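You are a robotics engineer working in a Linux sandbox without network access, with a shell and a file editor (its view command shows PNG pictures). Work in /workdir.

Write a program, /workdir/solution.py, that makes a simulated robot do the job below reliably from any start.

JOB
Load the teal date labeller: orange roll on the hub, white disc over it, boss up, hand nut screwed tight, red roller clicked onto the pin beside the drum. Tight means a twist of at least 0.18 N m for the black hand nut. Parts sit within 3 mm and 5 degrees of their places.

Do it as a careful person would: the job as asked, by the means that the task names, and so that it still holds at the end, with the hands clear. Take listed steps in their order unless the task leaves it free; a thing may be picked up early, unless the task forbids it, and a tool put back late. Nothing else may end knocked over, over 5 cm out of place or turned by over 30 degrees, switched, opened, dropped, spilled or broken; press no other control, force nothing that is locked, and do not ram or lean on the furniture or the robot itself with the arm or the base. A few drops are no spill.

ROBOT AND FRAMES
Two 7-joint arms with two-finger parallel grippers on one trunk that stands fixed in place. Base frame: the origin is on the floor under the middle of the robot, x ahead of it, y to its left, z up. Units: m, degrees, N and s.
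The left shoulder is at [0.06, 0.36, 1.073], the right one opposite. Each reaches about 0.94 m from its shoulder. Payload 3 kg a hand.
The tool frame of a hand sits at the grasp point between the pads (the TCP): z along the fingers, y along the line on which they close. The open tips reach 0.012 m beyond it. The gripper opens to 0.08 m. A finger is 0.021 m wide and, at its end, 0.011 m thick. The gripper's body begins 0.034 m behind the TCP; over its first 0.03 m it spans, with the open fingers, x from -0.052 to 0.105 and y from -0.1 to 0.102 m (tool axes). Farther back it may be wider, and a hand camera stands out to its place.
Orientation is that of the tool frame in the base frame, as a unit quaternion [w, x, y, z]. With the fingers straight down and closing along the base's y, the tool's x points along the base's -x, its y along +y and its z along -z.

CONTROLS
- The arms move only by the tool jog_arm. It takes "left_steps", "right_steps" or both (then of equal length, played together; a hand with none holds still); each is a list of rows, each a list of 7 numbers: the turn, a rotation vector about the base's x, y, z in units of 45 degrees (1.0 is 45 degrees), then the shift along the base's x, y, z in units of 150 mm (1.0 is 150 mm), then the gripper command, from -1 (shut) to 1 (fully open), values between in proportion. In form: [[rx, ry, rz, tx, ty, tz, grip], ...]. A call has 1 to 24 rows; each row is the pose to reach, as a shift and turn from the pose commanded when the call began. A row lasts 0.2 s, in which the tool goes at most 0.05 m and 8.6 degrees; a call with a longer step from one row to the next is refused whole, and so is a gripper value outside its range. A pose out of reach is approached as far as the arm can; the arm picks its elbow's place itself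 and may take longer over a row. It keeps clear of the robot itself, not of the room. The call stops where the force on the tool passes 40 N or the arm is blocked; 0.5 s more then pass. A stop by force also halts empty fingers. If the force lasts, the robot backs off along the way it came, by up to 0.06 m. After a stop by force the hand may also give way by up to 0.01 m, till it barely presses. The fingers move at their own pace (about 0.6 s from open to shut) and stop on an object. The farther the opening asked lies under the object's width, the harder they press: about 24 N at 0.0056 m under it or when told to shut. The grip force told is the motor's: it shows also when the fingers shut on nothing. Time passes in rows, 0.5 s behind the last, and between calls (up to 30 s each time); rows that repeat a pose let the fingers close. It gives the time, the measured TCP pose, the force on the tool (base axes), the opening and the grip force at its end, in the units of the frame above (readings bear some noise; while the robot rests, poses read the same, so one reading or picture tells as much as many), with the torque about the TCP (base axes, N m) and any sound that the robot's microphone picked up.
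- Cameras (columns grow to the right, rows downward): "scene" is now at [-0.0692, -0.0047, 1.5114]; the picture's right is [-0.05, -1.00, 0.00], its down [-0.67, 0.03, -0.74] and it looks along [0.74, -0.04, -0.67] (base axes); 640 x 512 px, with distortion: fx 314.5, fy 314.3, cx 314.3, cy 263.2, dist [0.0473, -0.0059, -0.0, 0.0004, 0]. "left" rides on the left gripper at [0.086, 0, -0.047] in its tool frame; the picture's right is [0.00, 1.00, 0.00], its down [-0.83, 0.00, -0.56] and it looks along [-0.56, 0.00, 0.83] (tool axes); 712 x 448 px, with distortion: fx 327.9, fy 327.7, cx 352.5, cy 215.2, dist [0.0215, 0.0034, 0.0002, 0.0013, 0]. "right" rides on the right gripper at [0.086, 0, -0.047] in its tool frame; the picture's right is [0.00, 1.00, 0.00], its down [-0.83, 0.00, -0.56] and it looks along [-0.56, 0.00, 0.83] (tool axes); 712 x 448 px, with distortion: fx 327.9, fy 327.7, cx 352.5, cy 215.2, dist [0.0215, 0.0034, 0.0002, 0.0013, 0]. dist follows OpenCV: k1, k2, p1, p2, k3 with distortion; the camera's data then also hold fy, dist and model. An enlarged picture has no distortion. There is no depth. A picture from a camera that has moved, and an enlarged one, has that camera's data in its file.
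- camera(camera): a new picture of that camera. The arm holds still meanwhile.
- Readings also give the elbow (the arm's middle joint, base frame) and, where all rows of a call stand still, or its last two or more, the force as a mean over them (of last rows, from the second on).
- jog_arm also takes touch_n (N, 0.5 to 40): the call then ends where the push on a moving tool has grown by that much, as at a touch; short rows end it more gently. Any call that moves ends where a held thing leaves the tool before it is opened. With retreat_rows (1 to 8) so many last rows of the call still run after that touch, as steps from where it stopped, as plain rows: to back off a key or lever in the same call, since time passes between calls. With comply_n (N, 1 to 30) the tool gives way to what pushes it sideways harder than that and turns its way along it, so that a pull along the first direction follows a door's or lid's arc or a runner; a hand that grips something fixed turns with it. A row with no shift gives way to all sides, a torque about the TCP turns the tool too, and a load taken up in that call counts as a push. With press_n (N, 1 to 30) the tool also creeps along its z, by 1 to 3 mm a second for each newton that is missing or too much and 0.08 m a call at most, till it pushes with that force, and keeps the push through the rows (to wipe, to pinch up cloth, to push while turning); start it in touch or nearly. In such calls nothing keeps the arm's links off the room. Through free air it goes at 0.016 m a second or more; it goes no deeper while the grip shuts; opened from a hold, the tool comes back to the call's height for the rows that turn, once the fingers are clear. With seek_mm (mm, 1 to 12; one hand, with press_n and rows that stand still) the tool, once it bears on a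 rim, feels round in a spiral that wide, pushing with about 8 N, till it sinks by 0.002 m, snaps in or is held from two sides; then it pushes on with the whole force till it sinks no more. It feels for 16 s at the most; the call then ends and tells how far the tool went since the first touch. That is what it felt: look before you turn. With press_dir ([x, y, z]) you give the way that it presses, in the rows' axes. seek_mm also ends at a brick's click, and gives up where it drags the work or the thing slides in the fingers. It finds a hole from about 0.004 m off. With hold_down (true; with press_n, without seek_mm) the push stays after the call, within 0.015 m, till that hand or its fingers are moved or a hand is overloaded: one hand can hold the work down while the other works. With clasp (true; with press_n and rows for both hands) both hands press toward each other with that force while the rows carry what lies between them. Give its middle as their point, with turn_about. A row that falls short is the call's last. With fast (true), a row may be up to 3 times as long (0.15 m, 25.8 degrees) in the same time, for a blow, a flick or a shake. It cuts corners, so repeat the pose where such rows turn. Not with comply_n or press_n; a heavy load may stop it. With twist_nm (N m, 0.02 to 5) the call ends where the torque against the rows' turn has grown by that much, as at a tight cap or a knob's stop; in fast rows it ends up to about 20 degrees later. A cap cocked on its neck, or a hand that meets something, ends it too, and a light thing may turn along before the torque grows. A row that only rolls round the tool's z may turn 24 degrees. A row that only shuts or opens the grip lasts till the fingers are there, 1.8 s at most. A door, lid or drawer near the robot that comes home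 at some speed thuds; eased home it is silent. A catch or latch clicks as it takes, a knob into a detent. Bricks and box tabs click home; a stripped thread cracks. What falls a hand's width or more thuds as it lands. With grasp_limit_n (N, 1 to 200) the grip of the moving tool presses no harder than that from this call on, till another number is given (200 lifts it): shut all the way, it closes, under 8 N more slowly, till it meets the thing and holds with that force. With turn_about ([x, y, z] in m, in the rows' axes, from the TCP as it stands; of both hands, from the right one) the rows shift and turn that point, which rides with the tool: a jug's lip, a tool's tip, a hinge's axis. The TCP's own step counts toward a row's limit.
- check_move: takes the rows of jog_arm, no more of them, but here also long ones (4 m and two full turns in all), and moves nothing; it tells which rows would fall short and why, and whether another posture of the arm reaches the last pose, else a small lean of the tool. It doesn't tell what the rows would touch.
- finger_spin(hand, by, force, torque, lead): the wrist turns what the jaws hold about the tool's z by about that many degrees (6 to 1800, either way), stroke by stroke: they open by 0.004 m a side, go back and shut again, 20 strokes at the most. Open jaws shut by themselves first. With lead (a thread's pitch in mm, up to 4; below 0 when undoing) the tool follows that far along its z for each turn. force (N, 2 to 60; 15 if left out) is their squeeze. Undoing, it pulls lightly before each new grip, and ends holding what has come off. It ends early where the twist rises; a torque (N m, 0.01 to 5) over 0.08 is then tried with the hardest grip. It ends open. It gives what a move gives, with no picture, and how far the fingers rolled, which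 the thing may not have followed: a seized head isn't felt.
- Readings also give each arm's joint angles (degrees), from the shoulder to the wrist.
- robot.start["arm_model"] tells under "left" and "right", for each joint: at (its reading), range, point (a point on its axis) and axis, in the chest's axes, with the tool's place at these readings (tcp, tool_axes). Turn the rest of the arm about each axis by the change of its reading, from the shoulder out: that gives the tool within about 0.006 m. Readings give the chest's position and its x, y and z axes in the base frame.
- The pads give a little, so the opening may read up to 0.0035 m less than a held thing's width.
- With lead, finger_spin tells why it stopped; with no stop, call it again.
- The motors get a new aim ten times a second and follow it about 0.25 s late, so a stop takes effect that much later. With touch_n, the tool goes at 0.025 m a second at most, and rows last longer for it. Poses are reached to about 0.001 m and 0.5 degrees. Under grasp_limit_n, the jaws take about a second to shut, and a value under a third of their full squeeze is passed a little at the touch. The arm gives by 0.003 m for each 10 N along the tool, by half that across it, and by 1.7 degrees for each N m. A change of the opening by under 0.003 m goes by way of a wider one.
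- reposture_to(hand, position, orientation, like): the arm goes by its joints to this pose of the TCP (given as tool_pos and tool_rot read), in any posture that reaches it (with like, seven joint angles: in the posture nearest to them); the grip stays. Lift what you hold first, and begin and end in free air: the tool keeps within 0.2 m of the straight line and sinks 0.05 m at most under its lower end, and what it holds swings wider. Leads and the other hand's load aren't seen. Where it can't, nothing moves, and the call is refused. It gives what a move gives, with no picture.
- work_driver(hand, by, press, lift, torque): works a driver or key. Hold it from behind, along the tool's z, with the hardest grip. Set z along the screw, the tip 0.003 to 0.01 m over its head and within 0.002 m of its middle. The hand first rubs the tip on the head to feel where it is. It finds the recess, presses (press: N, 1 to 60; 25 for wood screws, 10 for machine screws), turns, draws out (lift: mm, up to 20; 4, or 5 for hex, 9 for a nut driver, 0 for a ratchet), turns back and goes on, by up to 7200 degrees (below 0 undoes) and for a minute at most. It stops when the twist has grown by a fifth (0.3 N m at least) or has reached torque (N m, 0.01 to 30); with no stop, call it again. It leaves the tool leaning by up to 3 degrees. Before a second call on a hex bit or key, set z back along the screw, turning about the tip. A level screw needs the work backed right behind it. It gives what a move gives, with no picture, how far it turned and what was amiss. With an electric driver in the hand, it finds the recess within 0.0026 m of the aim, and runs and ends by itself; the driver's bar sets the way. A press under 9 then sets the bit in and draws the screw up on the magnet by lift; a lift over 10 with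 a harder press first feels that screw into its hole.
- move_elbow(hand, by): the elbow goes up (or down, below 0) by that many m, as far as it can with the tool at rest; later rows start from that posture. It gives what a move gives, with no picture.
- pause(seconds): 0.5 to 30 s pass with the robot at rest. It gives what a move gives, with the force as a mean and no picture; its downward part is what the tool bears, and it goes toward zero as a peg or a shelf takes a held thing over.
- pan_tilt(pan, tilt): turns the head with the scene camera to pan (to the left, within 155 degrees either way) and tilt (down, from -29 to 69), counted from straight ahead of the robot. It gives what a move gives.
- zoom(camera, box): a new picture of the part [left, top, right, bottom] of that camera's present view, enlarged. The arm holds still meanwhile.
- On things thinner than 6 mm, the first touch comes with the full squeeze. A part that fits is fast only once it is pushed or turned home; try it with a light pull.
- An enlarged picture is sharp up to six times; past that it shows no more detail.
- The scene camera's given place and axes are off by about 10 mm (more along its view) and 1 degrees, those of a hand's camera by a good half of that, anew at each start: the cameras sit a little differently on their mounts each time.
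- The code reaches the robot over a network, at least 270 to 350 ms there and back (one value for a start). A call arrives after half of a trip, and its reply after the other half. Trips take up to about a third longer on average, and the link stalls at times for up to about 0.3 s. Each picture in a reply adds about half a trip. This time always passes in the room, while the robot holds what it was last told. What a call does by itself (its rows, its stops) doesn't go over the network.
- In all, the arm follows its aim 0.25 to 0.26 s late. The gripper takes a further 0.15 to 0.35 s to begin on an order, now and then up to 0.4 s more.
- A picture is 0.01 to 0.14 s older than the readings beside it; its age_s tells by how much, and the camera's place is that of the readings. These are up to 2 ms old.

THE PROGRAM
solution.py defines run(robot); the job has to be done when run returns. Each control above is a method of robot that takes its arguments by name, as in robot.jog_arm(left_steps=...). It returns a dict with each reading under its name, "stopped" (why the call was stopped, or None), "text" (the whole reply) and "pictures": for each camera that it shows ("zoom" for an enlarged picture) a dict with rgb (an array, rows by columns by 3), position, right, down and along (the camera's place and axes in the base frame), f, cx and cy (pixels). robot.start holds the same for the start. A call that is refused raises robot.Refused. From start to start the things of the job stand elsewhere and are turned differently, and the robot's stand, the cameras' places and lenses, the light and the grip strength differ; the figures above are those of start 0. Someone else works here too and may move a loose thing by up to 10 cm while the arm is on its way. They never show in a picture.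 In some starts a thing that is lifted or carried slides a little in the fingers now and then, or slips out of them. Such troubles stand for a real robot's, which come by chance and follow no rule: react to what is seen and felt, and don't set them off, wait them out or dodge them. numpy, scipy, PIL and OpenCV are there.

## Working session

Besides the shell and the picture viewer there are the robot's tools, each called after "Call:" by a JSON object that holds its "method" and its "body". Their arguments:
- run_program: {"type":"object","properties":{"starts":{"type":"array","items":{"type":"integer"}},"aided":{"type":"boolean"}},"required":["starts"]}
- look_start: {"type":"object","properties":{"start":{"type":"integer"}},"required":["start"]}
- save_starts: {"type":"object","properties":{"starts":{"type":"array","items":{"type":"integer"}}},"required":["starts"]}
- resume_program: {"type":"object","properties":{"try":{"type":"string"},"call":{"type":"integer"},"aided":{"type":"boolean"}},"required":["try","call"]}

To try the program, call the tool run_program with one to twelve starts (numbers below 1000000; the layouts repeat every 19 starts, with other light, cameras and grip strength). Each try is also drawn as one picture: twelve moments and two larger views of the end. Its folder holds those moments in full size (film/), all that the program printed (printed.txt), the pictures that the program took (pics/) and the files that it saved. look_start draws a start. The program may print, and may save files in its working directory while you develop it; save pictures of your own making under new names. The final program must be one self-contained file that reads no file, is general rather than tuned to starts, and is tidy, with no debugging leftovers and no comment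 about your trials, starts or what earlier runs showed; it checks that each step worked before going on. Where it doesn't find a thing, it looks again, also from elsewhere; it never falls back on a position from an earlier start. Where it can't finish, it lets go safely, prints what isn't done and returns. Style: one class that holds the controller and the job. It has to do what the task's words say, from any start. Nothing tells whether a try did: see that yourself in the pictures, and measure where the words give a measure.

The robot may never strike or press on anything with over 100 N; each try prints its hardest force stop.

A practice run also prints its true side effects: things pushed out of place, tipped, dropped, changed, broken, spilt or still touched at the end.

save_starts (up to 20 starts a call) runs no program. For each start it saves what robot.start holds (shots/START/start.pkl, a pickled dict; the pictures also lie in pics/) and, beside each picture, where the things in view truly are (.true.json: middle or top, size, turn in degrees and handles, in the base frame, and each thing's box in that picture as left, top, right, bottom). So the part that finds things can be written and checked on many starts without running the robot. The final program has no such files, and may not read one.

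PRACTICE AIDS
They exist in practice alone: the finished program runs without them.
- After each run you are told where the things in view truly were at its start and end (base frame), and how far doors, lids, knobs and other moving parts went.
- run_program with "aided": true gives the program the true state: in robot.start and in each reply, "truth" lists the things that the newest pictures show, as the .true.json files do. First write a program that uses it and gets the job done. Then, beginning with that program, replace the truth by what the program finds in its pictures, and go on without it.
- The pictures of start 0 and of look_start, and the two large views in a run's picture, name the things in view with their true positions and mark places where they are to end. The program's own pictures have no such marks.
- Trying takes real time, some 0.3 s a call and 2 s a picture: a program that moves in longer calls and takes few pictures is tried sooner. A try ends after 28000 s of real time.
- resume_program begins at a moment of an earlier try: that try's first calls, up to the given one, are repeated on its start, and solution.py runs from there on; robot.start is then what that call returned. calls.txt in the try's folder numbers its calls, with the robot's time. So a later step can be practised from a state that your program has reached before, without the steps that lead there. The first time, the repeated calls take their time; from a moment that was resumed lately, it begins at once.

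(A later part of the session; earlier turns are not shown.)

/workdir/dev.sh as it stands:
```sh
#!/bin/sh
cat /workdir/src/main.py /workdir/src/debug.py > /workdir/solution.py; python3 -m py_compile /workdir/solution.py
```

Call:
{"method": "run_program", "body": {"starts": [0,2], "aided": true}}

```text
start 0: the program ran to its end; ended at 27 s after 13 calls; force stops 0; side effects: none; picture: runs/011_start0/film.png
truly, at the start (base frame, m): date labeller middle [0.634, -0.038, 0.887], turned 14.0 degrees; orange label roll middle [0.583, 0.153, 0.861], turned 45.0 degrees; white guide disc middle [0.704, 0.151, 0.858], turned -52.0 degrees; black hand nut middle [0.658, -0.21, 0.858], turned 68.0 degrees; red ink roller middle [0.721, -0.152, 0.87], turned -10.0 degrees; bench scale tare button middle [0.789, 0.275, 0.869], slid to -0.0 (shut 0.0, open 0.002)
truly, at the end (base frame, m): date labeller middle [0.634, -0.038, 0.887], turned 14.0 degrees; orange label roll middle [0.583, 0.153, 0.861], turned 45.0 degrees; white guide disc middle [0.704, 0.151, 0.858], turned -52.0 degrees; black hand nut middle [0.658, -0.21, 0.858], turned 68.0 degrees; red ink roller middle [0.721, -0.152, 0.87], turned -10.0 degrees; goods-in card middle [0.855, 0.145, 0.85], turned -87.0 degrees; bench scale tare button middle [0.789, 0.275, 0.869], slid to -0.0 (shut 0.0, open 0.002)
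truly, parts that move: bench scale tare button slides from 0 (shut) to 2 (open) mm: -0 at the start, -0 to -0 on the way, -0 at the end
n6  at [ 401.2 -370.1 1201.1] yaw -0 err [ 1.2 -0.1  1.1] 0.0 F[0.0, 0.0, 0.2] T[-0.01, -0.02, -0.02] gap 0.0801 0.0  
  LOOK 0 c3 scene find_from_head
   c4 t9.6 r n9  at [ 545.9 -104.6 1070. ] yaw 27 err [-0.3  0.7  0. ] 0.3 F[0.3, 0.2, 0.7] T[-0.01, 0.03, -0.01] gap 0.0801 0.1  
  LOOK 1 c5 right look_from_above
   c6 t14.0 r n10  at [ 591.5  -64.9 1069.6] yaw -40 err [-0.7 -0.9 -0.4] 0.4 F[0.2, 0.2, 0.1] T[0.02, 0.0, 0.01] gap 0.0801 0.1  
  LOOK 2 c7 right look_from_above
   c8 t18.1 r n13  at [ 502.1 -185.8 1069.3] yaw 29 err [ 1.1  1.2 -0.7] 0.3 F[1.1, -0.4, 0.3] T[0.01, 0.0, -0.02] gap 0.0801 0.0  
  LOOK 3 c9 right look_from_above
   c10 t22.4 r n13  at [ 586.4  -65.  1070.6] yaw 99 err [-0.6 -1.6  0.6] 0.3 F[1.3, 0.5, 0.1] T[-0.04, 0.01, 0.01] gap 0.0801 0.0  
  LOOK 4 c11 right look_from_above
   c12 t26.3 r n12  at [ 577.8    6.6 1069.4] yaw 30 err [-0.7  0.5 -0.6] 0.3 F[0.9, -0.4, 0.2] T[0.0, 0.02, -0.02] gap 0.0801 0.0  
  LOOK 5 c13 right look_from_above
  fit labeller [calibrate] [634.6 -38.  850.8] yaw 13.9 slant 0.0 share 0.92 moved [-5.8 -3.   0.8] truth [0.634, -0.038, 0.887] yaw 14.0 tilt 0 [0.85, 0.924]
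  table 0.8508
CRASH Traceback (most recent call last):
  File "solution.py", line 1026, in run
    try: j.run()
         ~~~~~^^
  File "solution.py", line 170, in run
    while steps and self.attempt(*steps[0]):
                    ~~~~~~~~~~~~^^^^^^^^^^^
  File "solution.py", line 179, in attempt
    step()
    ~~~~^^
  File "solution.py", line 195, in survey
    self.map_crate(scene, guess, views)
    ~~~~~~~~~~~~~~^^^^^^^^^^^^^^^^^^^^^
  File "solution.py", line 669, in map_crate
    self.poses['crate'], _ = self.fit(views, 'crate walls', pose, (0.02, 0.02, 0, 0, 0, 4),
                             ~~~~~~~~^^^^^^^^^^^^^^^^^^^^^^^^^^^^^^^^^^^^^^^^^^^^^^^^^^^^^^
                                      (0.03, 0.015, 0.008))
                                      ^^^^^^^^^^^^^^^^^^^^^
  File "solution.py", line 1005, in fit
    print(f'  fit {name} [{who[-2].name}] {_d(r[0])} share {r[1]:.2f} moved {((r[0][:3,3]-pose[:3,3])*1000).round(1)} {s.tr(name)}')
                                                                                                                       ~~~~^^^^^^
  File "solution.py", line 991, in tr
    t=s.truth.get(_N[name]); return '' if not t else f"truth {t['centre']} yaw {t.get('yaw')} tilt {t.get('tilt')} {t.get('foot_top_z')}"
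                  ~~^^^^^^
KeyError: 'crate walls'

real 26 cpu 1 calls 13 sim 26.3

start 2: the program ran to its end; ended at 25 s after 13 calls; force stops 0; side effects: none; picture: runs/011_start2/film.png
truly, at the start (base frame, m): date labeller middle [0.623, 0.033, 0.887], turned -101.0 degrees; orange label roll middle [0.583, 0.244, 0.861], turned -98.0 degrees; white guide disc middle [0.712, 0.24, 0.858], turned 68.0 degrees; black hand nut middle [0.606, -0.128, 0.858], turned 84.0 degrees; red ink roller middle [0.717, -0.117, 0.87], turned 125.0 degrees; bench scale tare button middle [0.789, 0.325, 0.869], slid to -0.0 (shut 0.0, open 0.002)
truly, at the end (base frame, m): date labeller middle [0.623, 0.033, 0.887], turned -101.0 degrees; orange label roll middle [0.583, 0.244, 0.861], turned -98.0 degrees; white guide disc middle [0.712, 0.24, 0.858], turned 68.0 degrees; black hand nut middle [0.606, -0.128, 0.858], turned 84.0 degrees; red ink roller middle [0.717, -0.117, 0.87], turned 125.0 degrees; goods-in card middle [0.855, 0.195, 0.85], turned -87.0 degrees; bench scale tare button middle [0.789, 0.325, 0.869], slid to -0.0 (shut 0.0, open 0.002); scale power switch middle [0.789, 0.438, 0.872], turned to -9.0 degrees (shut -9.0, open 9.0); bench scale middle [0.875, 0.38, 0.859], turned -90.0 degrees; ink pad lid middle [1.013, 0.195, 0.866], turned to -0.0 degrees (shut 0.0, open 175.0)
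truly, parts that move: bench scale tare button slides from 0 (shut) to 2 (open) mm: -0 at the start, -0 to -0 on the way, -0 at the end; scale power switch turns from -9 (shut) to 9 (open) degrees: -9 at the start, -9 to -9 on the way, -9 at the end; ink pad lid turns from 0 (shut) to 175 (open) degrees: -0 at the start, -0 to -0 on the way, -0 at the end
01.  -368.4 1200.6] yaw -0 err [1.  1.6 0.6] 0.0 F[-0.8, 0.3, -0.5] T[-0.02, -0.04, 0.01] gap 0.0802 0.1  
  LOOK 0 c3 scene find_from_head
   c4 t8.5 l n10  at [ 552.9   81.  1070.4] yaw -29 err [-0.7 -1.4  0.4] 0.3 F[0.1, -0.2, -0.6] T[0.01, 0.0, 0.0] gap 0.0799 0.0  
  LOOK 1 c5 left look_from_above
   c6 t12.1 l n10  at [ 569.5   65.1 1069.2] yaw -101 err [ 0.4  2.  -0.8] 0.9 F[0.4, -0.4, 0.8] T[-0.02, -0.02, 0.0] gap 0.0799 0.1  
  LOOK 2 c7 left look_from_above
   c8 t16.3 l n13  at [ 428.6   74.4 1069.9] yaw -30 err [ 0.   0.4 -0.1] 0.5 F[0.0, -0.6, -0.1] T[0.0, 0.02, -0.03] gap 0.0799 0.1  
  LOOK 3 c9 left look_from_above
   c10 t20.6 l n13  at [ 573.8   65.  1068.5] yaw 40 err [ 0.9 -0.2 -1.5] 0.3 F[0.8, -0.5, -0.6] T[-0.01, 0.04, -0.01] gap 0.0799 0.0  
  LOOK 4 c11 left look_from_above
   c12 t24.6 l n12  at [ 625.2  101.7 1070.8] yaw -30 err [-1.7  0.1  0.8] 0.3 F[0.2, -0.5, -0.1] T[-0.02, -0.03, -0.04] gap 0.0799 0.1  
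  LOOK 5 c13 left look_from_above
  fit labeller [calibrate] [621.7  32.  853.8] yaw -101.7 slant 0.0 share 0.86 moved [-2.3 -0.3  3.8] truth [0.623, 0.033, 0.887] yaw -101.0 tilt 0 [0.85, 0.924]
  table 0.8538
CRASH Traceback (most recent call last):
  File "solution.py", line 1026, in run
    try: j.run()
         ~~~~~^^
  File "solution.py", line 170, in run
    while steps and self.attempt(*steps[0]):
                    ~~~~~~~~~~~~^^^^^^^^^^^
  File "solution.py", line 179, in attempt
    step()
    ~~~~^^
  File "solution.py", line 195, in survey
    self.map_crate(scene, guess, views)
    ~~~~~~~~~~~~~~^^^^^^^^^^^^^^^^^^^^^
  File "solution.py", line 669, in map_crate
    self.poses['crate'], _ = self.fit(views, 'crate walls', pose, (0.02, 0.02, 0, 0, 0, 4),
                             ~~~~~~~~^^^^^^^^^^^^^^^^^^^^^^^^^^^^^^^^^^^^^^^^^^^^^^^^^^^^^^
                                      (0.03, 0.015, 0.008))
                                      ^^^^^^^^^^^^^^^^^^^^^
  File "solution.py", line 1005, in fit
    print(f'  fit {name} [{who[-2].name}] {_d(r[0])} share {r[1]:.2f} moved {((r[0][:3,3]-pose[:3,3])*1000).round(1)} {s.tr(name)}')
                                                                                                                       ~~~~^^^^^^
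  File "solution.py", line 991, in tr
    t=s.truth.get(_N[name]); return '' if not t else f"truth {t['centre']} yaw {t.get('yaw')} tilt {t.get('tilt')} {t.get('foot_top_z')}"
                  ~~^^^^^^
KeyError: 'crate walls'

real 25 cpu 1 calls 13 sim 24.6
```

```bash
cd /workdir && sed -i "s/t=s.truth.get(_N\[name\])/t=s.truth.get(_N.get(name,'picking crate'))/" src/debug.py && ./dev.sh
```

```text
(no output)
```

Call:
{"method": "run_program", "body": {"starts": [0,2], "aided": true}}

```text
start 0: the program ran to its end; ended at 235 s after 126 calls; force stops 0; side effects: none; picture: runs/012_start0/film.png
truly, at the start (base frame, m): date labeller middle [0.634, -0.038, 0.887], turned 14.0 degrees; orange label roll middle [0.583, 0.153, 0.861], turned 45.0 degrees; white guide disc middle [0.704, 0.151, 0.858], turned -52.0 degrees; black hand nut middle [0.658, -0.21, 0.858], turned 68.0 degrees; red ink roller middle [0.721, -0.152, 0.87], turned -10.0 degrees; bench scale tare button middle [0.789, 0.275, 0.869], slid to -0.0 (shut 0.0, open 0.002)
truly, at the end (base frame, m): date labeller middle [0.634, -0.038, 0.887], turned 14.0 degrees; orange label roll middle [0.591, -0.049, 0.885], turned 29.0 degrees; white guide disc middle [0.591, -0.049, 0.904], turned -79.0 degrees; black hand nut middle [0.59, -0.049, 0.928], turned 78.0 degrees; red ink roller middle [0.721, -0.152, 0.87], turned -10.0 degrees
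truly, parts that move: bench scale tare button slides from 0 (shut) to 2 (open) mm: -0 at the start, -0 to -0 on the way, -0 at the end; ink pad lid turns from 0 (shut) to 175 (open) degrees: -0 at the start, -0 to -0 on the way, -0 at the end; scale power switch turns from -9 (shut) to 9 (open) degrees: -9 at the start, -9 to -9 on the way, -9 at the end; print key slides from 0 (shut) to 3 (open) mm: -0 at the start, -0 to -0 on the way, -0 at the end; printer lid latch slides from 0 (shut) to 7 (open) mm: -0 at the start, -0 to -0 on the way, -0 at the end; printer power switch turns from -9 (shut) to 9 (open) degrees: -9 at the start, -9 to -9 on the way, -9 at the end
 -0.8] [0.7 0.3 0.7] now [ 1.   1.  14.3]
  fit labeller [follow_labeller] [633.3 -37.4 850.6] yaw 14.1 slant 0.0 share 0.86 moved [-1.   0.3  0. ] truth [0.634, -0.038, 0.887] yaw 14.0 tilt 0 [0.85, 0.924]
   c118 t216.7 r n1  at [590.8 -49.5 942.6] yaw 30 err [-0.2 -0.6  0.7] 0.4 F[-0.2, 0.2, -0.2] T[-0.04, -0.01, -0.01] gap 0.0308 24.1  
   c119 t217.8 r n1  at [590.9 -49.  942.3] yaw 31 err [-0.1 -0.1  0.4] 0.5 F[0.5, 0.3, 0.1] T[0.01, -0.01, -0.01] gap 0.0308 23.9  
   c120 t224.2 r n2 {'press_n': 10, 'seek_mm': 3, 'press_dir': [0, 0, -1]} at [591.  -48.5 934.5] yaw 31 err [ 0.1  0.5 -7.8] 0.5 F[-0.2, 0.0, -0.1] T[0.0, -0.04, 0.02] gap 0.0303 23.1 stopped in row 2 (right hand): it sank and bears again, or is held from two sides; the commanded pose is now the measured one {'the right tool went since the first touch': [-0.0001, 0.0002, -0.0045], 'stopped in row 2 (right hand)': 'it sank and bears again, or is held from two sides; the commanded pose is now the measured one'}
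  LOOK 27 c121 right insert
  fit nut [measure_load] [588.7 -48.3 920.5] yaw 33.7 slant 0.6 share 0.92 moved [-1.1 -0.4  0.3] truth [0.59, -0.049, 0.928] yaw 78.0 tilt 0 [0.92, 0.937]
  LOAD nut change [ 1.1  0.2 -0.3] [0.  0.9 4.6] now [ 2.1  1.2 14. ]
   c122 t226.2 r n2  at [591.  -48.5 934.5] yaw 31 err [0. 0. 0.] 0.2 F[-0.5, -0.2, 0.1] T[0.02, -0.03, -0.01] gap 0.0426 0.1  
   c123 t227.8 r n4  at [591.7 -48.2 984.3] yaw 31 err [ 0.7  0.3 -0.2] 0.1 F[0.6, 0.8, 0.0] T[-0.01, 0.0, 0.01] gap 0.0426 0.0  
  LOOK 28 c124 right insert
  fit nut [place_part] [589.5 -48.3 920.4] yaw 32.9 slant 0.6 share 0.93 moved [-0.2 -0.  -0.1] truth [0.59, -0.049, 0.928] yaw 78.0 tilt 0 [0.92, 0.937]
Done: put the nut on the stud.
Trying to screw the nut tight: no hand has room to turn the nut.
Trying to screw the nut tight: no hand has room to turn the nut.
Trying to screw the nut tight: no hand has room to turn the nut.
Trying to screw the nut tight: no hand has room to turn the nut.
Trying to screw the nut tight: no hand has room to turn the nut.
Trying to screw the nut tight: no hand has room to turn the nut.
   c125 t231.7 r n3  at [ 592.1  -48.2 1069.9] yaw 31 err [ 0.4  0.  -0.7] 0.0 F[0.3, -0.1, -0.8] T[-0.02, 0.01, -0.02] gap 0.0426 0.0  
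   c126 t234.5 r n10  at [ 398.5 -369.3 1197.3] yaw 0 err [-1.5  0.7 -2.7] 0.3 F[1.0, -0.2, 0.9] T[-0.01, -0.03, 0.01] gap 0.0426 0.1  
Done: clear the hands.
Not done: screw the nut tight; click the roller onto its pin
real 232 cpu 14 calls 126 sim 234.5

start 2: the program ran to its end; ended at 254 s after 142 calls; force stops 0; side effects: none; picture: runs/012_start2/film.png
truly, at the start (base frame, m): date labeller middle [0.623, 0.033, 0.887], turned -101.0 degrees; orange label roll middle [0.583, 0.244, 0.861], turned -98.0 degrees; white guide disc middle [0.712, 0.24, 0.858], turned 68.0 degrees; black hand nut middle [0.606, -0.128, 0.858], turned 84.0 degrees; red ink roller middle [0.717, -0.117, 0.87], turned 125.0 degrees; bench scale tare button middle [0.789, 0.325, 0.869], slid to -0.0 (shut 0.0, open 0.002)
truly, at the end (base frame, m): date labeller middle [0.621, 0.034, 0.887], turned -100.0 degrees; orange label roll middle [0.63, 0.078, 0.885], turned -117.0 degrees; white guide disc middle [0.63, 0.078, 0.904], turned 51.0 degrees; black hand nut middle [0.629, 0.078, 0.928], turned 50.0 degrees; red ink roller middle [0.717, -0.117, 0.87], turned 125.0 degrees
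truly, parts that move: bench scale tare button slides from 0 (shut) to 2 (open) mm: -0 at the start, -0 to -0 on the way, -0 at the end; scale power switch turns from -9 (shut) to 9 (open) degrees: -9 at the start, -9 to -9 on the way, -9 at the end; ink pad lid turns from 0 (shut) to 175 (open) degrees: -0 at the start, -0 to -0 on the way, -0 at the end; print key slides from 0 (shut) to 3 (open) mm: -0 at the start, -0 to -0 on the way, -0 at the end; printer lid latch slides from 0 (shut) to 7 (open) mm: -0 at the start, -0 to -0 on the way, -0 at the end; printer power switch turns from -9 (shut) to 9 (open) degrees: -9 at the start, -9 to -9 on the way, -9 at the end
r [-0.1 -0.7  0.5] 0.2 F[-1.1, 0.0, -0.5] T[0.02, 0.0, -0.03] gap 0.0303 36.9  
   c133 t234.1 r n1  at [630.8  78.4 941.7] yaw 38 err [ 0.6  0.3 -0.3] 0.2 F[-0.4, -0.1, -0.7] T[0.02, 0.04, -0.03] gap 0.0303 37.1  
   c134 t235.2 r n1  at [629.8  78.7 942.6] yaw 37 err [-0.4  0.6  0.6] 0.2 F[0.7, -0.4, -1.6] T[0.0, -0.02, 0.0] gap 0.0303 37.3  
   c135 t236.2 r n1  at [629.8  78.2 941.4] yaw 38 err [-0.4  0.1 -0.6] 0.2 F[0.7, 0.1, 0.1] T[-0.04, 0.01, -0.05] gap 0.0303 37.5  
   c136 t242.3 r n2 {'press_n': 10, 'seek_mm': 3, 'press_dir': [0, 0, -1]} at [629.3  78.1 935.3] yaw 37 err [-0.5 -0.1 -6.1] 0.4 F[-0.8, 0.2, -0.1] T[-0.02, -0.06, -0.03] gap 0.0302 36.9 stopped in row 2 (right hand): it sank and bears again, or is held from two sides; the commanded pose is now the measured one {'the right tool went since the first touch': [0.0, 0.0, 0.0], 'stopped in row 2 (right hand)': 'it sank and bears again, or is held from two sides; the commanded pose is now the measured one'}
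  LOOK 29 c137 right insert
  fit nut [measure_load] [628.2  78.3 920.7] yaw -40.7 slant 0.6 share 0.90 moved [ 0.   0.1 -0.1] truth [0.629, 0.078, 0.928] yaw 50.0 tilt 0 [0.92, 0.937]
  LOAD nut change [-0.1  0.   0.1] [0.1 0.7 0. ] now [ 0.9  0.8 14.6]
   c138 t244.9 r n2  at [629.3  78.1 935.3] yaw 37 err [0. 0. 0.] 0.2 F[-0.1, -0.2, 0.4] T[0.02, 0.02, 0.03] gap 0.0422 0.1  
   c139 t246.7 r n4  at [629.5  78.5 984.3] yaw 37 err [ 0.2  0.4 -1. ] 0.1 F[-0.1, 0.1, -0.7] T[-0.01, -0.04, -0.01] gap 0.0422 0.0  
  LOOK 30 c140 right insert
  fit nut [place_part] [628.6  78.6 920.1] yaw -40.2 slant 0.6 share 1.00 moved [ 0.4  0.3 -0.5] truth [0.629, 0.078, 0.928] yaw 50.0 tilt 0 [0.92, 0.937]
Done: put the nut on the stud.
Trying to screw the nut tight: no hand has room to turn the nut.
Trying to screw the nut tight: no hand has room to turn the nut.
Trying to screw the nut tight: no hand has room to turn the nut.
Trying to screw the nut tight: no hand has room to turn the nut.
Trying to screw the nut tight: no hand has room to turn the nut.
Trying to screw the nut tight: no hand has room to turn the nut.
   c141 t249.9 r n3  at [ 631.    77.9 1072.4] yaw 38 err [ 1.5 -0.6  2. ] 0.1 F[0.2, 0.0, 0.2] T[0.03, -0.04, 0.01] gap 0.0422 0.1  
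   c142 t254.2 r n13  at [ 399.8 -368.7 1197.4] yaw 0 err [-0.2  1.3 -2.6] 0.4 F[-0.3, -0.7, -0.2] T[0.01, -0.01, -0.03] gap 0.0422 0.1  
Done: clear the hands.
Not done: screw the nut tight; click the roller onto its pin
real 264 cpu 16 calls 142 sim 254.2
```

```bash
cd /workdir && cut -c1-230 runs/012_start2/printed.txt | sed -e 's/T\[[^]]*\]//' | head -190; grep crate runs/012_start0/printed.txt
```

```text
   c1 t1.7 l n5  at [ 400.4  400.2 1199.5] yaw -0 err [ 0.4  0.2 -0.5] 0.3 F[0.8, 0.0, -0.5]  gap 0.0799 0.0  
   c2 t4.2 r n8  at [ 400.1 -369.4 1200.6] yaw 0 err [0.1 0.6 0.6] 0.3 F[-0.5, 0.6, -0.6]  gap 0.0802 0.1  
  LOOK 0 c3 scene find_from_head
   c4 t7.9 l n10  at [ 553.3   81.  1071.4] yaw -29 err [-1.  -1.5  1.4] 0.4 F[-0.2, -0.2, -0.4]  gap 0.0799 0.0  
  LOOK 1 c5 left look_from_above
   c6 t11.4 l n10  at [ 569.2   65.3 1068.8] yaw -101 err [ 0.7  1.8 -1.2] 0.7 F[-0.6, 0.1, 0.1]  gap 0.0799 0.1  
  LOOK 2 c7 left look_from_above
   c8 t15.7 l n13  at [ 428.5   75.4 1069.2] yaw -30 err [-0.1  0.9 -0.8] 0.7 F[0.3, 0.3, -0.7]  gap 0.0799 0.1  
  LOOK 3 c9 left look_from_above
   c10 t19.9 l n13  at [ 573.7   64.9 1069.6] yaw 40 err [ 0.8 -0.3 -0.4] 0.4 F[-0.5, 1.4, 0.3]  gap 0.0799 0.1  
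  LOOK 4 c11 left look_from_above
   c12 t23.9 l n12  at [ 626.2  100.3 1069.6] yaw -30 err [-0.9 -0.7 -0.4] 0.4 F[-0.6, -0.5, -1.1]  gap 0.0799 0.1  
  LOOK 5 c13 left look_from_above
  fit labeller [calibrate] [621.8  32.  855.1] yaw -101.9 slant 0.0 share 0.87 moved [-2.2 -0.4  5.1] truth [0.623, 0.033, 0.887] yaw -101.0 tilt 0 [0.85, 0.924]
  table 0.8551
  fit crate walls [map_crate] [1019.3  -54.1  855.1] yaw 178.9 slant 0.0 share 0.45 moved [-3.3 -9.6  0. ] 
   c14 t26.9 l n2  at [ 626.1  100.4 1069.7] yaw -30 err [-0.1  0.1  0.1] 0.3 F[-0.3, 1.8, -0.1]  gap 0.0002 25.3  
   c15 t28.4 l n3  at [ 628.    71.2 1069.7] yaw -27 err [-0.7  0.1  0. ] 0.4 F[-0.1, 0.4, 0.2]  gap 0.0002 25.3  
   c16 t29.8 l n3  at [628.1  70.6 961.8] yaw -26 err [-0.6 -0.5  0.7] 0.3 F[0.2, -1.2, -0.9]  gap 0.0002 25.6  
   c17 t31.1 l n2  at [629.6  70.5 949.8] yaw -27 err [ 0.9 -0.6  0.7] 0.2 F[1.0, -0.3, 0.4]  gap 0.0002 25.0  
   c18 t32.4 l n1  at [629.4  71.8 949.1] yaw -27 err [0.7 0.7 0. ] 0.2 F[-0.4, 0.6, 0.1]  gap 0.0002 25.8  
   c19 t33.5 l n1  at [628.5  70.7 949.1] yaw -26 err [-0.2 -0.4  0. ] 0.3 F[-0.3, 0.3, 1.4]  gap 0.0002 25.3  
   c20 t37.4 l n15 {'touch_n': 2} at [628.7  71.4 936.4] yaw -27 err [0.  0.3 1.3] 0.2 F[0.2, -0.5, 0.3]  gap 0.0002 25.2 stopped in row 15 (left hand): the force on the tool changed by as much as was asked; th
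   c21 t39.1 l n4  at [630.   70.9 987.6] yaw -27 err [ 1.3 -0.5  1.2] 0.0 F[0.2, 0.4, -0.5]  gap 0.0002 25.1  
   c22 t41.1 l n2  at [629.8  70.8 987.6] yaw -27 err [-0.2 -0.1  0. ] 0.0 F[0.1, -0.1, -0.2]  gap 0.0795 0.0  
  felt table 0.8504
  fit labeller [calibrate] [622.5  33.  850.4] yaw -100.9 slant 0.0 share 0.84 moved [-1.5  0.6  0. ] truth [0.623, 0.033, 0.887] yaw -101.0 tilt 0 [0.85, 0.924]
  table 0.8504
   c23 t43.2 l n3  at [ 630.1   69.3 1071.9] yaw -27 err [ 0.3 -1.5  1.5] 0.1 F[0.1, 0.2, -0.1]  gap 0.0795 0.1  
   c24 t46.4 l n11  at [ 398.7  401.1 1198.7] yaw -0 err [-1.3  1.1 -1.3] 0.4 F[0.5, 0.4, 0.0]  gap 0.0795 0.1  
   c25 t49.6 r n10  at [ 539.9  -24.  1070.2] yaw 35 err [-0.6  0.3 -0.2] 0.1 F[0.6, -0.7, 0.3]  gap 0.0802 0.0  
  LOOK 6 c26 right look_from_above
   c27 t53.1 r n10  at [ 569.7   -5.6 1070.1] yaw -35 err [ 0.9 -0.1 -0.3] 0.4 F[-0.6, 0.0, -0.5]  gap 0.0802 0.0  
  LOOK 7 c28 right look_from_above
   c29 t57.5 r n13  at [ 498.7 -124.1 1069.8] yaw 36 err [-1.6 -0.9 -0.6] 0.4 F[0.0, 0.9, 0.1]  gap 0.0802 0.1  
  LOOK 8 c30 right look_from_above
   c31 t61.7 r n13  at [ 567.2    0.5 1070.7] yaw 105 err [1.2 1.2 0.3] 0.5 F[0.0, -0.1, -0.1]  gap 0.0802 0.1  
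  LOOK 9 c32 right look_from_above
   c33 t65.7 r n12  at [ 563.1   60.6 1070.6] yaw 35 err [-0.2 -0.7  0.2] 0.3 F[-1.1, 0.6, -0.5]  gap 0.0802 0.1  
  LOOK 10 c34 right look_from_above
  fit labeller [calibrate] [622.7  32.4 850.4] yaw -101.2 slant 0.0 share 0.86 moved [ 2.5 -0.3  0. ] truth [0.623, 0.033, 0.887] yaw -101.0 tilt 0 [0.85, 0.924]
  table 0.8504
Done: survey the table.
   c35 t69.9 r n12  at [ 401.  -371.  1200.8] yaw -0 err [ 1.  -1.   0.8] 0.3 F[0.7, -0.2, 0.4]  gap 0.0802 0.1  
   c36 t72.8 l n9  at [ 519.2   93.  1069.6] yaw -30 err [ 0.2  0.3 -0.8] 0.4 F[0.4, 0.5, -0.1]  gap 0.0795 0.0  
  LOOK 11 c37 left look_from_above
  fit labeller [follow_labeller] [622.4  33.7 850.4] yaw -101.0 slant 0.0 share 0.94 moved [-0.4  1.3  0. ] truth [0.623, 0.033, 0.887] yaw -101.0 tilt 0 [0.85, 0.924]
  find roll [582.7 244.2 850.1] yaw -0.0 slant 0.0 truth [0.583, 0.244, 0.861] yaw -98.0 tilt 0 [0.85, 0.872]
  find disc [710.4 239.4 850.2] yaw -0.0 slant 0.0 truth [0.712, 0.24, 0.858] yaw 68.0 tilt 0 [0.85, 0.866]
  find nut [ 605.3 -126.5  850.4] yaw 35.6 slant 0.0 truth [0.606, -0.128, 0.858] yaw 84.0 tilt 0 [0.85, 0.867]
  find roller [ 716.1 -116.1  850.3] yaw -0.0 slant 0.0 truth [0.717, -0.117, 0.87] yaw 125.0 tilt 0 [0.85, 0.89]
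  PLAN roll left lean 0 left 2.0s
   c38 t77.6 l n2  at [ 519.1   92.9 1069.7] yaw -30 err [-0.1 -0.1  0.1] 0.3 F[-0.5, 0.3, -1.0]  gap 0.0795 0.1  
   c39 t79.5 l n5  at [ 582.9  243.9 1071. ] yaw -13 err [ 0.2 -0.3  1.3] 0.3 F[0.5, 0.2, 0.1]  gap 0.0795 0.1  
   c40 t81.3 l n4  at [581.5 242.8 919.6] yaw -13 err [-1.2 -1.4 -0.5] 0.3 F[1.0, -0.3, -0.1]  gap 0.0795 0.1  
  LOOK 12 c41 left pick
   c42 t83.7 l n4  at [582.  245.1 970.1] yaw -12 err [0.5 2.3 0.5] 0.5 F[-0.1, -0.3, 0.5]  gap 0.0795 0.1  
Trying to put the roll on the hub: the roll is no longer where it was.
   c43 t85.0 l n2  at [582.3 244.3 969.8] yaw -12 err [ 0.3 -0.8 -0.3] 0.1 F[0.1, 0.0, 0.2]  gap 0.0795 0.0  
   c44 t86.6 l n3  at [ 582.1  244.1 1071.3] yaw -12 err [-0.2 -0.2  0.9] 0.1 F[0.7, 0.9, 0.4]  gap 0.0795 0.1  
   c45 t88.0 l n3  at [ 491.4  184.8 1067.7] yaw -22 err [-0.   0.6 -2.7] 0.2 F[-1.0, 0.6, -0.9]  gap 0.0795 0.0  
  LOOK 13 c46 left look_from_above
  fit labeller [follow_labeller] [624.9  33.  850.4] yaw -100.8 slant 0.0 share 0.95 moved [ 2.5 -0.7  0. ] truth [0.623, 0.033, 0.887] yaw -101.0 tilt 0 [0.85, 0.924]
  find roll [651.2 309.3 850.2] yaw -0.0 slant 0.0 truth [0.65, 0.308, 0.861] yaw -96.0 tilt 0 [0.85, 0.872]
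  find disc [712.8 240.5 850.3] yaw -0.0 slant 0.0 truth [0.712, 0.24, 0.858] yaw 68.0 tilt 0 [0.85, 0.866]
  find nut [ 608.9 -128.8  850.4] yaw -1.6 slant 0.0 truth [0.606, -0.128, 0.858] yaw 84.0 tilt 0 [0.85, 0.867]
  find roller None truth [0.717, -0.117, 0.87] yaw 125.0 tilt 0 [0.85, 0.89]
  PLAN roll left lean 0 left 0.9s
   c47 t91.8 l n2  at [ 491.4  184.8 1067.7] yaw -22 err [0. 0. 0.] 0.3 F[0.4, -0.6, -0.2]  gap 0.0795 0.0  
   c48 t94.0 l n6  at [ 651.2  306.7 1069.8] yaw -5 err [-0.  -2.6  2.1] 0.5 F[-0.6, -0.4, 0.5]  gap 0.0795 0.0  
   c49 t95.7 l n4  at [649.8 311.5 920.4] yaw -5 err [-1.4  2.2  0.2] 0.3 F[0.1, -0.5, -0.2]  gap 0.0795 0.1  
  LOOK 14 c50 left pick
  fit roll [place_part] [650.2 309.6 850. ] yaw -0.0 slant 0.0 share 0.84 moved [-0.   0.3 -0.2] truth [0.65, 0.308, 0.861] yaw -96.0 tilt 0 [0.85, 0.872]
   c51 t97.8 l n3  at [650.3 308.8 888.2] yaw -5 err [ 0.1 -0.8  0.2] 0.4 F[-0.7, -0.4, -0.9]  gap 0.0795 0.0  
   c52 t99.0 l n1  at [650.2 310.8 887.6] yaw -5 err [ 0.   1.2 -0.4] 0.4 F[0.8, 0.3, 0.3]  gap 0.0795 0.0  
   c53 t100.2 l n1  at [651.3 309.6 887.6] yaw -5 err [ 1.1  0.  -0.4] 0.2 F[-0.3, -0.1, -0.1]  gap 0.0795 0.1  
   c54 t101.3 l n1  at [650.2 309.8 888.5] yaw -5 err [0.  0.2 0.5] 0.2 F[-0.3, -0.3, -0.4]  gap 0.0795 0.0  
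   c55 t102.5 l n1  at [649.8 309.7 886.8] yaw -5 err [-0.4  0.1 -1.2] 0.4 F[0.7, 0.4, -0.6]  gap 0.0795 0.1  
   c56 t104.0 l n1 {'touch_n': 4} at [651.  308.  871.2] yaw -5 err [ 0.8 -1.6  1.2] 0.4 F[0.6, 0.4, 0.4]  gap 0.0795 0.1  
  LOOK 15 c57 left pick
  fit roll [place_part] [650.1 309.9 849.6] yaw -0.0 slant 0.0 share 0.90 moved [-0.1  0.3 -0.4] truth [0.65, 0.308, 0.861] yaw -96.0 tilt 0 [0.85, 0.872]
   c58 t105.8 l n1  at [650.2 310.8 870. ] yaw -5 err [0.1 0.9 0.4] 0.6 F[-0.1, 0.5, -0.8]  gap 0.0795 0.1  
   c59 t106.8 l n1  at [649.4 310.1 868.7] yaw -5 err [-0.7  0.2 -0.9] 0.5 F[0.7, 0.8, -0.3]  gap 0.0795 0.0  
   c60 t107.9 l n1  at [650.3 309.9 870. ] yaw -5 err [0.2 0.  0.4] 0.4 F[-0.3, 0.0, 0.4]  gap 0.0795 0.1  
   c61 t110.3 l n2  at [650.2 309.8 869.9] yaw -5 err [-0.1 -0.1 -0.1] 0.0 F[0.3, 0.1, -0.5]  gap 0.055 36.9  
   c62 t112.2 l n5  at [650.8 309.7 919.3] yaw -5 err [ 0.7 -0.2 -0.3] 0.6 F[-0.3, 0.7, -0.8]  gap 0.055 36.9  
   c63 t114.1 l n3  at [650.3 311.7 974.7] yaw -5 err [-0.5  2.  -0.7] 0.3 F[1.3, -0.3, -0.6]  gap 0.055 36.5  
   c64 t117.4 l n12  at [633.4  74.5 975.1] yaw -26 err [ 0.  -2.6 -0.3] 0.2 F[-0.1, 0.6, -0.1]  gap 0.055 36.5  
   c65 t118.5 l n1  at [633.4  77.2 959.8] yaw -26 err [0.  0.1 1.1] 0.3 F[-0.2, -0.2, 0.2]  gap 0.055 37.2  
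  LOOK 16 c66 left hover
  fit roll [measure_load] [634.   78.3 939.7] yaw -21.7 slant 0.5 share 0.85 moved [0.6 1.  0.2] truth [0.634, 0.078, 0.951] yaw -118.0 tilt 0 [0.94, 0.962]
  LOAD roll change [-0.1  1.2 -0.2] [-0.  -0.2  0. ] now [ 0.1  1.2 20.1]
  fit labeller [follow_labeller] [623.1  33.  850.4] yaw -101.0 slant 0.0 share 0.76 moved [-1.8  0.   0. ] truth [0.623, 0.033, 0.887] yaw -101.0 tilt 0 [0.85, 0.924]
   c67 t120.4 l n2  at [630.2  76.6 946.3] yaw -26 err [-1.   0.5 -1.2] 0.6 F[-0.5, -0.5, 0.3]  gap 0.055 36.9  
   c68 t121.5 l n1  at [632.1  75.6 947.9] yaw -27 err [ 0.9 -0.5  0.4] 0.4 F[-0.3, 0.4, 0.0]  gap 0.055 36.6  
   c69 t122.5 l n1  at [631.2  76.  947.7] yaw -26 err [ 0.  -0.1  0.2] 0.5 F[0.0, -0.3, -1.6]  gap 0.055 37.0  
   c70 t124.5 l n1 {'touch_n': 4} at [631.   77.6 920.1] yaw -26 err [-0.2  1.5  0.6] 0.2 F[0.5, -0.8, -0.6]  gap 0.055 36.4  
   c71 t132.3 l n2 {'press_n': 10, 'seek_mm': 3, 'press_dir': [0, 0, -1]} at [631.7  77.1 893.8] yaw -26 err [  0.7  -0.5 -26.3] 0.3 F[-1.1, -0.1, 0.4]  gap 0.055 37.0 stopped in row 2 (left hand): it sank and be
  LOOK 17 c72 left insert
  fit roll [measure_load] [631.6  78.7 874. ] yaw -21.5 slant 0.3 share 0.96 moved [-0.6  0.5  0.3] truth [0.632, 0.077, 0.885] yaw -118.0 tilt 0 [0.874, 0.896]
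  LOAD roll change [ 0.8  0.2 -0.3] [0.2 0.3 0. ] now [ 0.9  1.3 19.8]
   c73 t134.7 l n2  at [631.7  77.  893.8] yaw -26 err [ 0.  -0.1  0. ] 0.0 F[-0.6, -0.3, -1.0]  gap 0.067 0.1  
   c74 t136.4 l n4  at [631.8  77.1 943.1] yaw -26 err [ 0.1  0.1 -0.7] 0.0 F[-0.6, 0.0, -0.3]  gap 0.067 0.0  
  LOOK 18 c75 left insert
  fit roll [place_part] [632.4  78.  873.9] yaw -21.5 slant 0.3 share 0.82 moved [-0.3  0.3 -0.1] truth [0.632, 0.077, 0.885] yaw -118.0 tilt 0 [0.874, 0.896]
Done: put the roll on the hub.
   c76 t138.7 l n2  at [631.5  77.2 943.3] yaw -26 err [-0.3  0.1  0.2] 0.0 F[0.3, -0.6, -0.4]  gap 0.0798 0.1  
   c77 t140.5 l n4  at [ 632.    77.3 1071. ] yaw -26 err [0.5 0.1 0.6] 0.0 F[0.4, 0.0, -0.4]  gap 0.0798 0.1  
   c78 t143.0 l n4  at [ 554.6  179.1 1070.6] yaw -20 err [-0.7  1.   0.2] 0.3 F[-1.0, -0.6, 0.3]  gap 0.0798 0.0  
  LOOK 19 c79 left look_from_above
  fit labeller [follow_labeller] [622.9  32.5 850.4] yaw -101.0 slant 0.0 share 0.86 moved [-0.2 -0.5  0. ] truth [0.623, 0.033, 0.887] yaw -101.0 tilt 0 [0.85, 0.924]
  find disc [711.7 239.5 850.2] yaw -0.0 slant 0.0 truth [0.712, 0.24, 0.858] yaw 68.0 tilt 0 [0.85, 0.866]
  find nut [ 606.4 -129.   850.3] yaw 36.4 slant 0.0 truth [0.606, -0.128, 0.858] yaw 84.0 tilt 0 [0.85, 0.867]
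  find roller None truth [0.717, -0.117, 0.87] yaw 125.0 tilt 0 [0.85, 0.89]
  PLAN disc left lean 0 left 1.0s
   c80 t147.9 l n2  at [ 554.8  179.9 1070.4] yaw -20 err [ 0.2  0.8 -0.2] 0.5 F[0.4, 1.1, 0.2]  gap 0.0461 0.0  
   c81 t149.9 l n5  at [ 712.9  238.  1068.3] yaw -11 err [ 1.2 -1.5 -2.1] 0.6 F[-0.5, -0.4, 0.2]  gap 0.0461 0.0  
   c82 t151.6 l n4  at [712.3 239.1 920.9] yaw -10 err [ 0.6 -0.4  2.7] 0.5 F[0.1, -1.0, 0.6]  gap 0.0461 0.0  
  LOOK 20 c83 left pick
  fit disc [place_part] [711.8 240.5 849.9] yaw -0.0 slant 0.0 share 0.93 moved [ 0.2 -0.  -0.3] truth [0.712, 0.24, 0.858] yaw 68.0 tilt 0 [0.85, 0.866]
   c84 t154.0 l n4  at [710.3 240.8 880.6] yaw -10 err [-1.5  0.3 -1.3] 0.2 F[0.4, -1.6, -0.4]  gap 0.0461 0.0  
   c85 t155.1 l n1  at [712.4 239.8 881.9] yaw -10 err [ 0.6 -0.7 -0. ] 0.2 F[0.8, -0.3, -0.4]  gap 0.0461 0.0  
   c86 t156.1 l n1  at [711.2 240.8 881.9] yaw -10 err [-0.6  0.3 -0. ] 0.5 F[-0.1, -0.4, -1.1]  gap 0.0461 0.0  
   c87 t157.2 l n1  at [712.6 240.7 882.2] yaw -10 err [0.8 0.2 0.3] 0.3 F[-0.1, 0.1, -0.3]  gap 0.0461 0.1  
   c88 t158.4 l n1  at [711.3 240.8 882.1] yaw -10 err [-0.5  0.3  0.2] 0.2 F[0.7, 0.8, 0.5]  gap 0.0461 0.0  
   c89 t159.8 l n1 {'touch_n': 4} at [711.8 238.8 868. ] yaw -11 err [-0.  -1.7  0.1] 0.5 F[0.0, -0.6, -0.3]  gap 0.0461 0.0  
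  LOOK 21 c90 left pick
  fit disc [place_part] [711.7 240.8 849.5] yaw -0.0 slant 0.0 share 0.86 moved [-0.1  0.3 -0.4] truth [0.712, 0.24, 0.858] yaw 68.0 tilt 0 [0.85, 0.866]
   c91 t161.6 l n1  at [711.8 242.4 867.1] yaw -11 err [ 0.1  1.6 -0.4] 0.3 F[0.2, 0.6, 0.6]  gap 0.0461 0.0  
   c92 t162.7 l n1  at [710.6 240.5 867.4] yaw -11 err [-1.1 -0.3 -0.1] 0.5 F[0.1, 0.1, 0.1]  gap 0.0461 0.0  
   c93 t163.8 l n1  at [713.1 240.5 867.4] yaw -11 err [ 1.4 -0.3 -0.1] 0.3 F[0.1, -0.4, 0.4]  gap 0.0461 0.1  
   c94 t164.9 l n1  at [712.1 240.6 867.2] yaw -11 err [ 0.4 -0.2 -0.3] 0.2 F[0.1, -0.1, 0.5]  gap 0.0461 0.0  
   c95 t167.1 l n2  at [711.3 241.1 867.3] yaw -11 err [-0.8  0.5  0.1] 0.3 F[0.1, 0.0, -1.0]  gap 0.0243 37.4  
   c96 t169.0 l n5  at [712.1 239.9 918. ] yaw -11 err [ 0.4 -0.9  0.5] 0.3 F[-0.2, -0.6, 0.0]  gap 0.0243 37.1  
   c97 t170.4 l n2  at [711.3 240.5 955.8] yaw -11 err [-0.8  0.6 -0.4] 0.0 F[-0.5, -1.0, 0.5]  gap 0.0243 36.5  
   c98 t173.3 l n10  at [630.9  75.6 957.3] yaw -26 err [-0.1 -1.4  1.1] 0.4 F[0.3, 0.4, -0.7]  gap 0.0243 37.8  
  LOOK 22 c99 left hover
  fit disc [measure_load] [632.2  76.4 939.6] yaw -15.7 slant 0.7 share 0.89 moved [0.8 1.1 0.1] truth [0.631, 0.075, 0.947] yaw 52.0 tilt 0 [0.939, 0.956]
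  LOAD disc change [-0.2  1.4 -0.1] [ 0.4 -0.1 -0. ] now [-0.8  1.4 17.7]
  fit labeller [follow_labeller] [623.5  33.6 850.4] yaw -100.9 slant 0.0 share 0.63 moved [0.6 1.  0. ] truth [0.623, 0.033, 0.887] yaw -101.0 tilt 0 [0.85, 0.924]
   c100 t175.2 l n2  at [630.8  78.3 944.7] yaw -26 err [ 0.   1.5 -0.4] 0.2 F[-0.3, 0.7, -0.3]  gap 0.0243 36.8  
   c101 t176.3 l n1  at [631.1  76.3 945.1] yaw -26 err [ 0.3 -0.5  0. ] 0.4 F[0.6, 0.2, -0.3]  gap 0.0243 36.6  
   c102 t177.4 l n1  at [630.1  76.9 944.7] yaw -26 err [-0.7  0.1 -0.4] 0.2 F[0.1, 0.6, -0.3]  gap 0.0243 36.8  
   c103 t178.4 l n1  at [631.1  77.7 945.7] yaw -26 err [0.3 0.9 0.6] 0.2 F[-0.1, -0.1, 0.0]  gap 0.0243 36.9  
   c104 t179.6 l n1  at [631.1  75.6 944.2] yaw -27 err [ 0.3 -1.2 -0.9] 0.4 F[0.1, -0.5, 0.2]  gap 0.0243 37.1  
   c105 t190.4 l n2 {'press_n': 10, 'seek_mm': 3, 'press_dir': [0, 0, -1]} at [629.4  78.4 913.8] yaw -27 err [ -1.7   2.8 -30.4] 0.5 F[0.4, 0.4, -0.6]  gap 0.0243 37.0 stopped in row 2 (left hand): it sank an
  LOOK 23 c106 left insert
  fit disc [measure_load] [630.4  79.4 896.2] yaw -16.4 slant 0.5 share 0.87 moved [-0.1  0.1  0.1] truth [0.63, 0.078, 0.905] yaw 51.0 tilt 0 [0.896, 0.913]
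  LOAD disc change [ 0.2  0.  -0.1] [ 0.   0.2 -0. ] now [-0.6  1.4 17.6]
   c107 t192.5 l n2  at [629.4  78.4 913.8] yaw -27 err [0. 0. 0.] 0.2 F[-0.1, 0.6, -0.2]  gap 0.0365 0.0  
   c108 t194.2 l n4  at [630.2  78.  963.6] yaw -27 err [ 0.8 -0.4 -0.2] 0.0 F[0.0, -0.2, 0.4]  gap 0.0365 0.0  
  LOOK 24 c109 left insert
  fit disc [place_part] [630.3  80.  896.5] yaw -16.4 slant 0.5 share 0.86 moved [-0.1 -0.4  0.3] truth [0.63, 0.078, 0.904] yaw 51.0 tilt 0 [0.896, 0.912]
Done: put the disc over the roll.
   c110 t196.5 l n3  at [ 630.4   79.1 1071.2] yaw -27 err [0.2 1.1 0.8] 0.2 F[1.3, 0.2, -0.8]  gap 0.0365 0.0  
   c111 t199.7 l n11  at [ 399.4  401.3 1201.4] yaw -0 err [-0.6  1.3  1.4] 0.3 F[0.0, 0.6, -1.1]  gap 0.0365 0.0  
   c112 t202.2 r n8  at [ 509.3 -106.1 1070.6] yaw 29 err [-1.1  0.5  0.2] 0.2 F[-0.3, -0.6, 0.5]  gap 0.0802 0.1  
  LOOK 25 c113 right look_from_above
  fit labeller [follow_labeller] [621.4  33.1 850.4] yaw -100.1 slant 0.0 share 0.90 moved [-2.2 -0.5  0. ] truth [0.621, 0.034, 0.887] yaw -100.0 tilt 0 [0.85, 0.924]
  find nut [ 605.8 -129.2  850.4] yaw -2.9 slant 0.0 truth [0.606, -0.128, 0.858] yaw 84.0 tilt 0 [0.85, 0.867]
  find roller [ 717.  -117.8  850.3] yaw -0.0 slant 0.0 truth [0.717, -0.117, 0.87] yaw 125.0 tilt 0 [0.85, 0.89]
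  PLAN nut right lean 0 right 2.0s
   c114 t207.2 r n2  at [ 509.4 -106.3 1070.6] yaw 29 err [ 0.1 -0.2  0. ] 0.3 F[0.1, -0.2, -0.7]  gap 0.052 0.0  
   c115 t209.3 r n6  at [ 605.2 -129.4 1070.5] yaw 73 err [-0.6 -0.2  0.1] 0.4 F[0.0, -0.1, -0.2]  gap 0.052 0.0  
   c116 t211.1 r n4  at [ 606.7 -130.1  914.9] yaw 73 err [ 0.9 -0.9 -0.5] 0.3 F[0.4, 0.1, 0.0]  gap 0.052 0.1  
  LOOK 26 c117 right pick
  fit nut [place_part] [ 605.5 -128.1  850.5] yaw -6.0 slant 0.0 share 0.99 moved [-0.3  0.1  0.1] truth [0.606, -0.128, 0.858] yaw 84.0 tilt 0 [0.85, 0.867]
   c118 t213.3 r n3  at [ 606.4 -127.7  883.7] yaw 73 err [0.9 0.4 0.2] 0.4 F[0.5, 0.0, 0.0]  gap 0.052 0.1  
   c119 t214.3 r n1  at [ 606.4 -127.8  883.7] yaw 73 err [0.9 0.3 0.2] 0.3 F[0.2, -0.7, 0.0]  gap 0.052 0.1  
   c120 t215.5 r n1  at [ 604.3 -128.1  883.5] yaw 73 err [-1.2 -0.  -0. ] 0.5 F[1.2, -0.3, -0.4]  gap 0.052 0.1  
   c121 t216.6 r n1  at [ 606.2 -127.3  884. ] yaw 73 err [0.7 0.8 0.5] 0.3 F[-0.6, 0.1, -0.8]  gap 0.052 0.0  
   c122 t217.7 r n1  at [ 605.2 -128.5  883. ] yaw 73 err [-0.3 -0.4 -0.5] 0.1 F[-0.2, -0.2, 0.1]  gap 0.052 0.0  
   c123 t219.2 r n1 {'touch_n': 4} at [ 605.1 -128.5  865.4] yaw 73 err [-0.4 -0.4 -0.1] 0.3 F[0.6, -0.7, -0.8]  gap 0.052 0.0  
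  LOOK 27 c124 right pick
  fit nut [place_part] [ 605.7 -128.5  850.4] yaw -5.5 slant 0.0 share 0.99 moved [ 0.2 -0.5 -0.2] truth [0.606, -0.128, 0.858] yaw 84.0 tilt 0 [0.85, 0.867]
   c125 t221.0 r n1  at [ 605.4 -128.5  865.5] yaw 73 err [-0.3  0.   0.1] 0.5 F[0.3, -0.5, -0.3]  gap 0.052 0.1  
   c126 t223.2 r n2  at [ 605.3 -128.4  865.5] yaw 73 err [-0.1  0.1  0. ] 0.0 F[0.8, -0.2, -0.9]  gap 0.0303 37.6  
   c127 t225.1 r n5  at [ 605.6 -128.   915.8] yaw 73 err [-0.1  0.5  0.4] 0.1 F[-0.1, -0.3, 0.4]  gap 0.0303 37.1  
   c128 t226.6 r n2  at [ 605.1 -127.1  952.6] yaw 73 err [-0.5  0.9 -0.9] 0.2 F[0.5, -0.7, 0.1]  gap 0.0303 36.8  
   c129 t229.7 r n11  at [629.8  76.8 954.5] yaw 38 err [ 0.6 -0.7  1. ] 0.2 F[0.1, -0.5, 0.1]  gap 0.0303 37.5  
  LOOK 28 c130 right hover
  fit nut [measure_load] [628.6  76.7 939.9] yaw -40.4 slant 0.5 share 1.00 moved [-1.2  0.   0.6] truth [0.63, 0.077, 0.948] yaw 50.0 tilt 0 [0.939, 0.956]
  LOAD nut change [ 1.   0.8 -0.6] [0.3 0.4 0.2] now [ 1.   0.8 14.6]
  fit labeller [follow_labeller] [621.   33.9 850.4] yaw -100.3 slant 0.0 share 0.66 moved [-0.4  0.8  0. ] truth [0.621, 0.034, 0.887] yaw -100.0 tilt 0 [0.85, 0.924]
   c131 t231.7 r n2  at [630.7  77.7 941.2] yaw 37 err [ 0.5 -0.4 -0.8] 0.4 F[0.9, 0.5, 0.2]  gap 0.0303 37.2  
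   c132 t232.9 r n1  at [630.1  77.4 942.5] yaw 38 err [-0.1 -0.7  0.5] 0.2 F[-1.1, 0.0, -0.5]  gap 0.0303 36.9  
   c133 t234.1 r n1  at [630.8  78.4 941.7] yaw 38 err [ 0.6  0.3 -0.3] 0.2 F[-0.4, -0.1, -0.7]  gap 0.0303 37.1  
   c134 t235.2 r n1  at [629.8  78.7 942.6] yaw 37 err [-0.4  0.6  0.6] 0.2 F[0.7, -0.4, -1.6]  gap 0.0303 37.3  
   c135 t236.2 r n1  at [629.8  78.2 941.4] yaw 38 err [-0.4  0.1 -0.6] 0.2 F[0.7, 0.1, 0.1]  gap 0.0303 37.5  
   c136 t242.3 r n2 {'press_n': 10, 'seek_mm': 3, 'press_dir': [0, 0, -1]} at [629.3  78.1 935.3] yaw 37 err [-0.5 -0.1 -6.1] 0.4 F[-0.8, 0.2, -0.1]  gap 0.0302 36.9 stopped in row 2 (right hand): it sank and
  fit crate walls [map_crate] [1022.2  -93.7  852.9] yaw 180.0 slant 0.0 share 0.58 moved [-16.3   6.7   0. ] 
```

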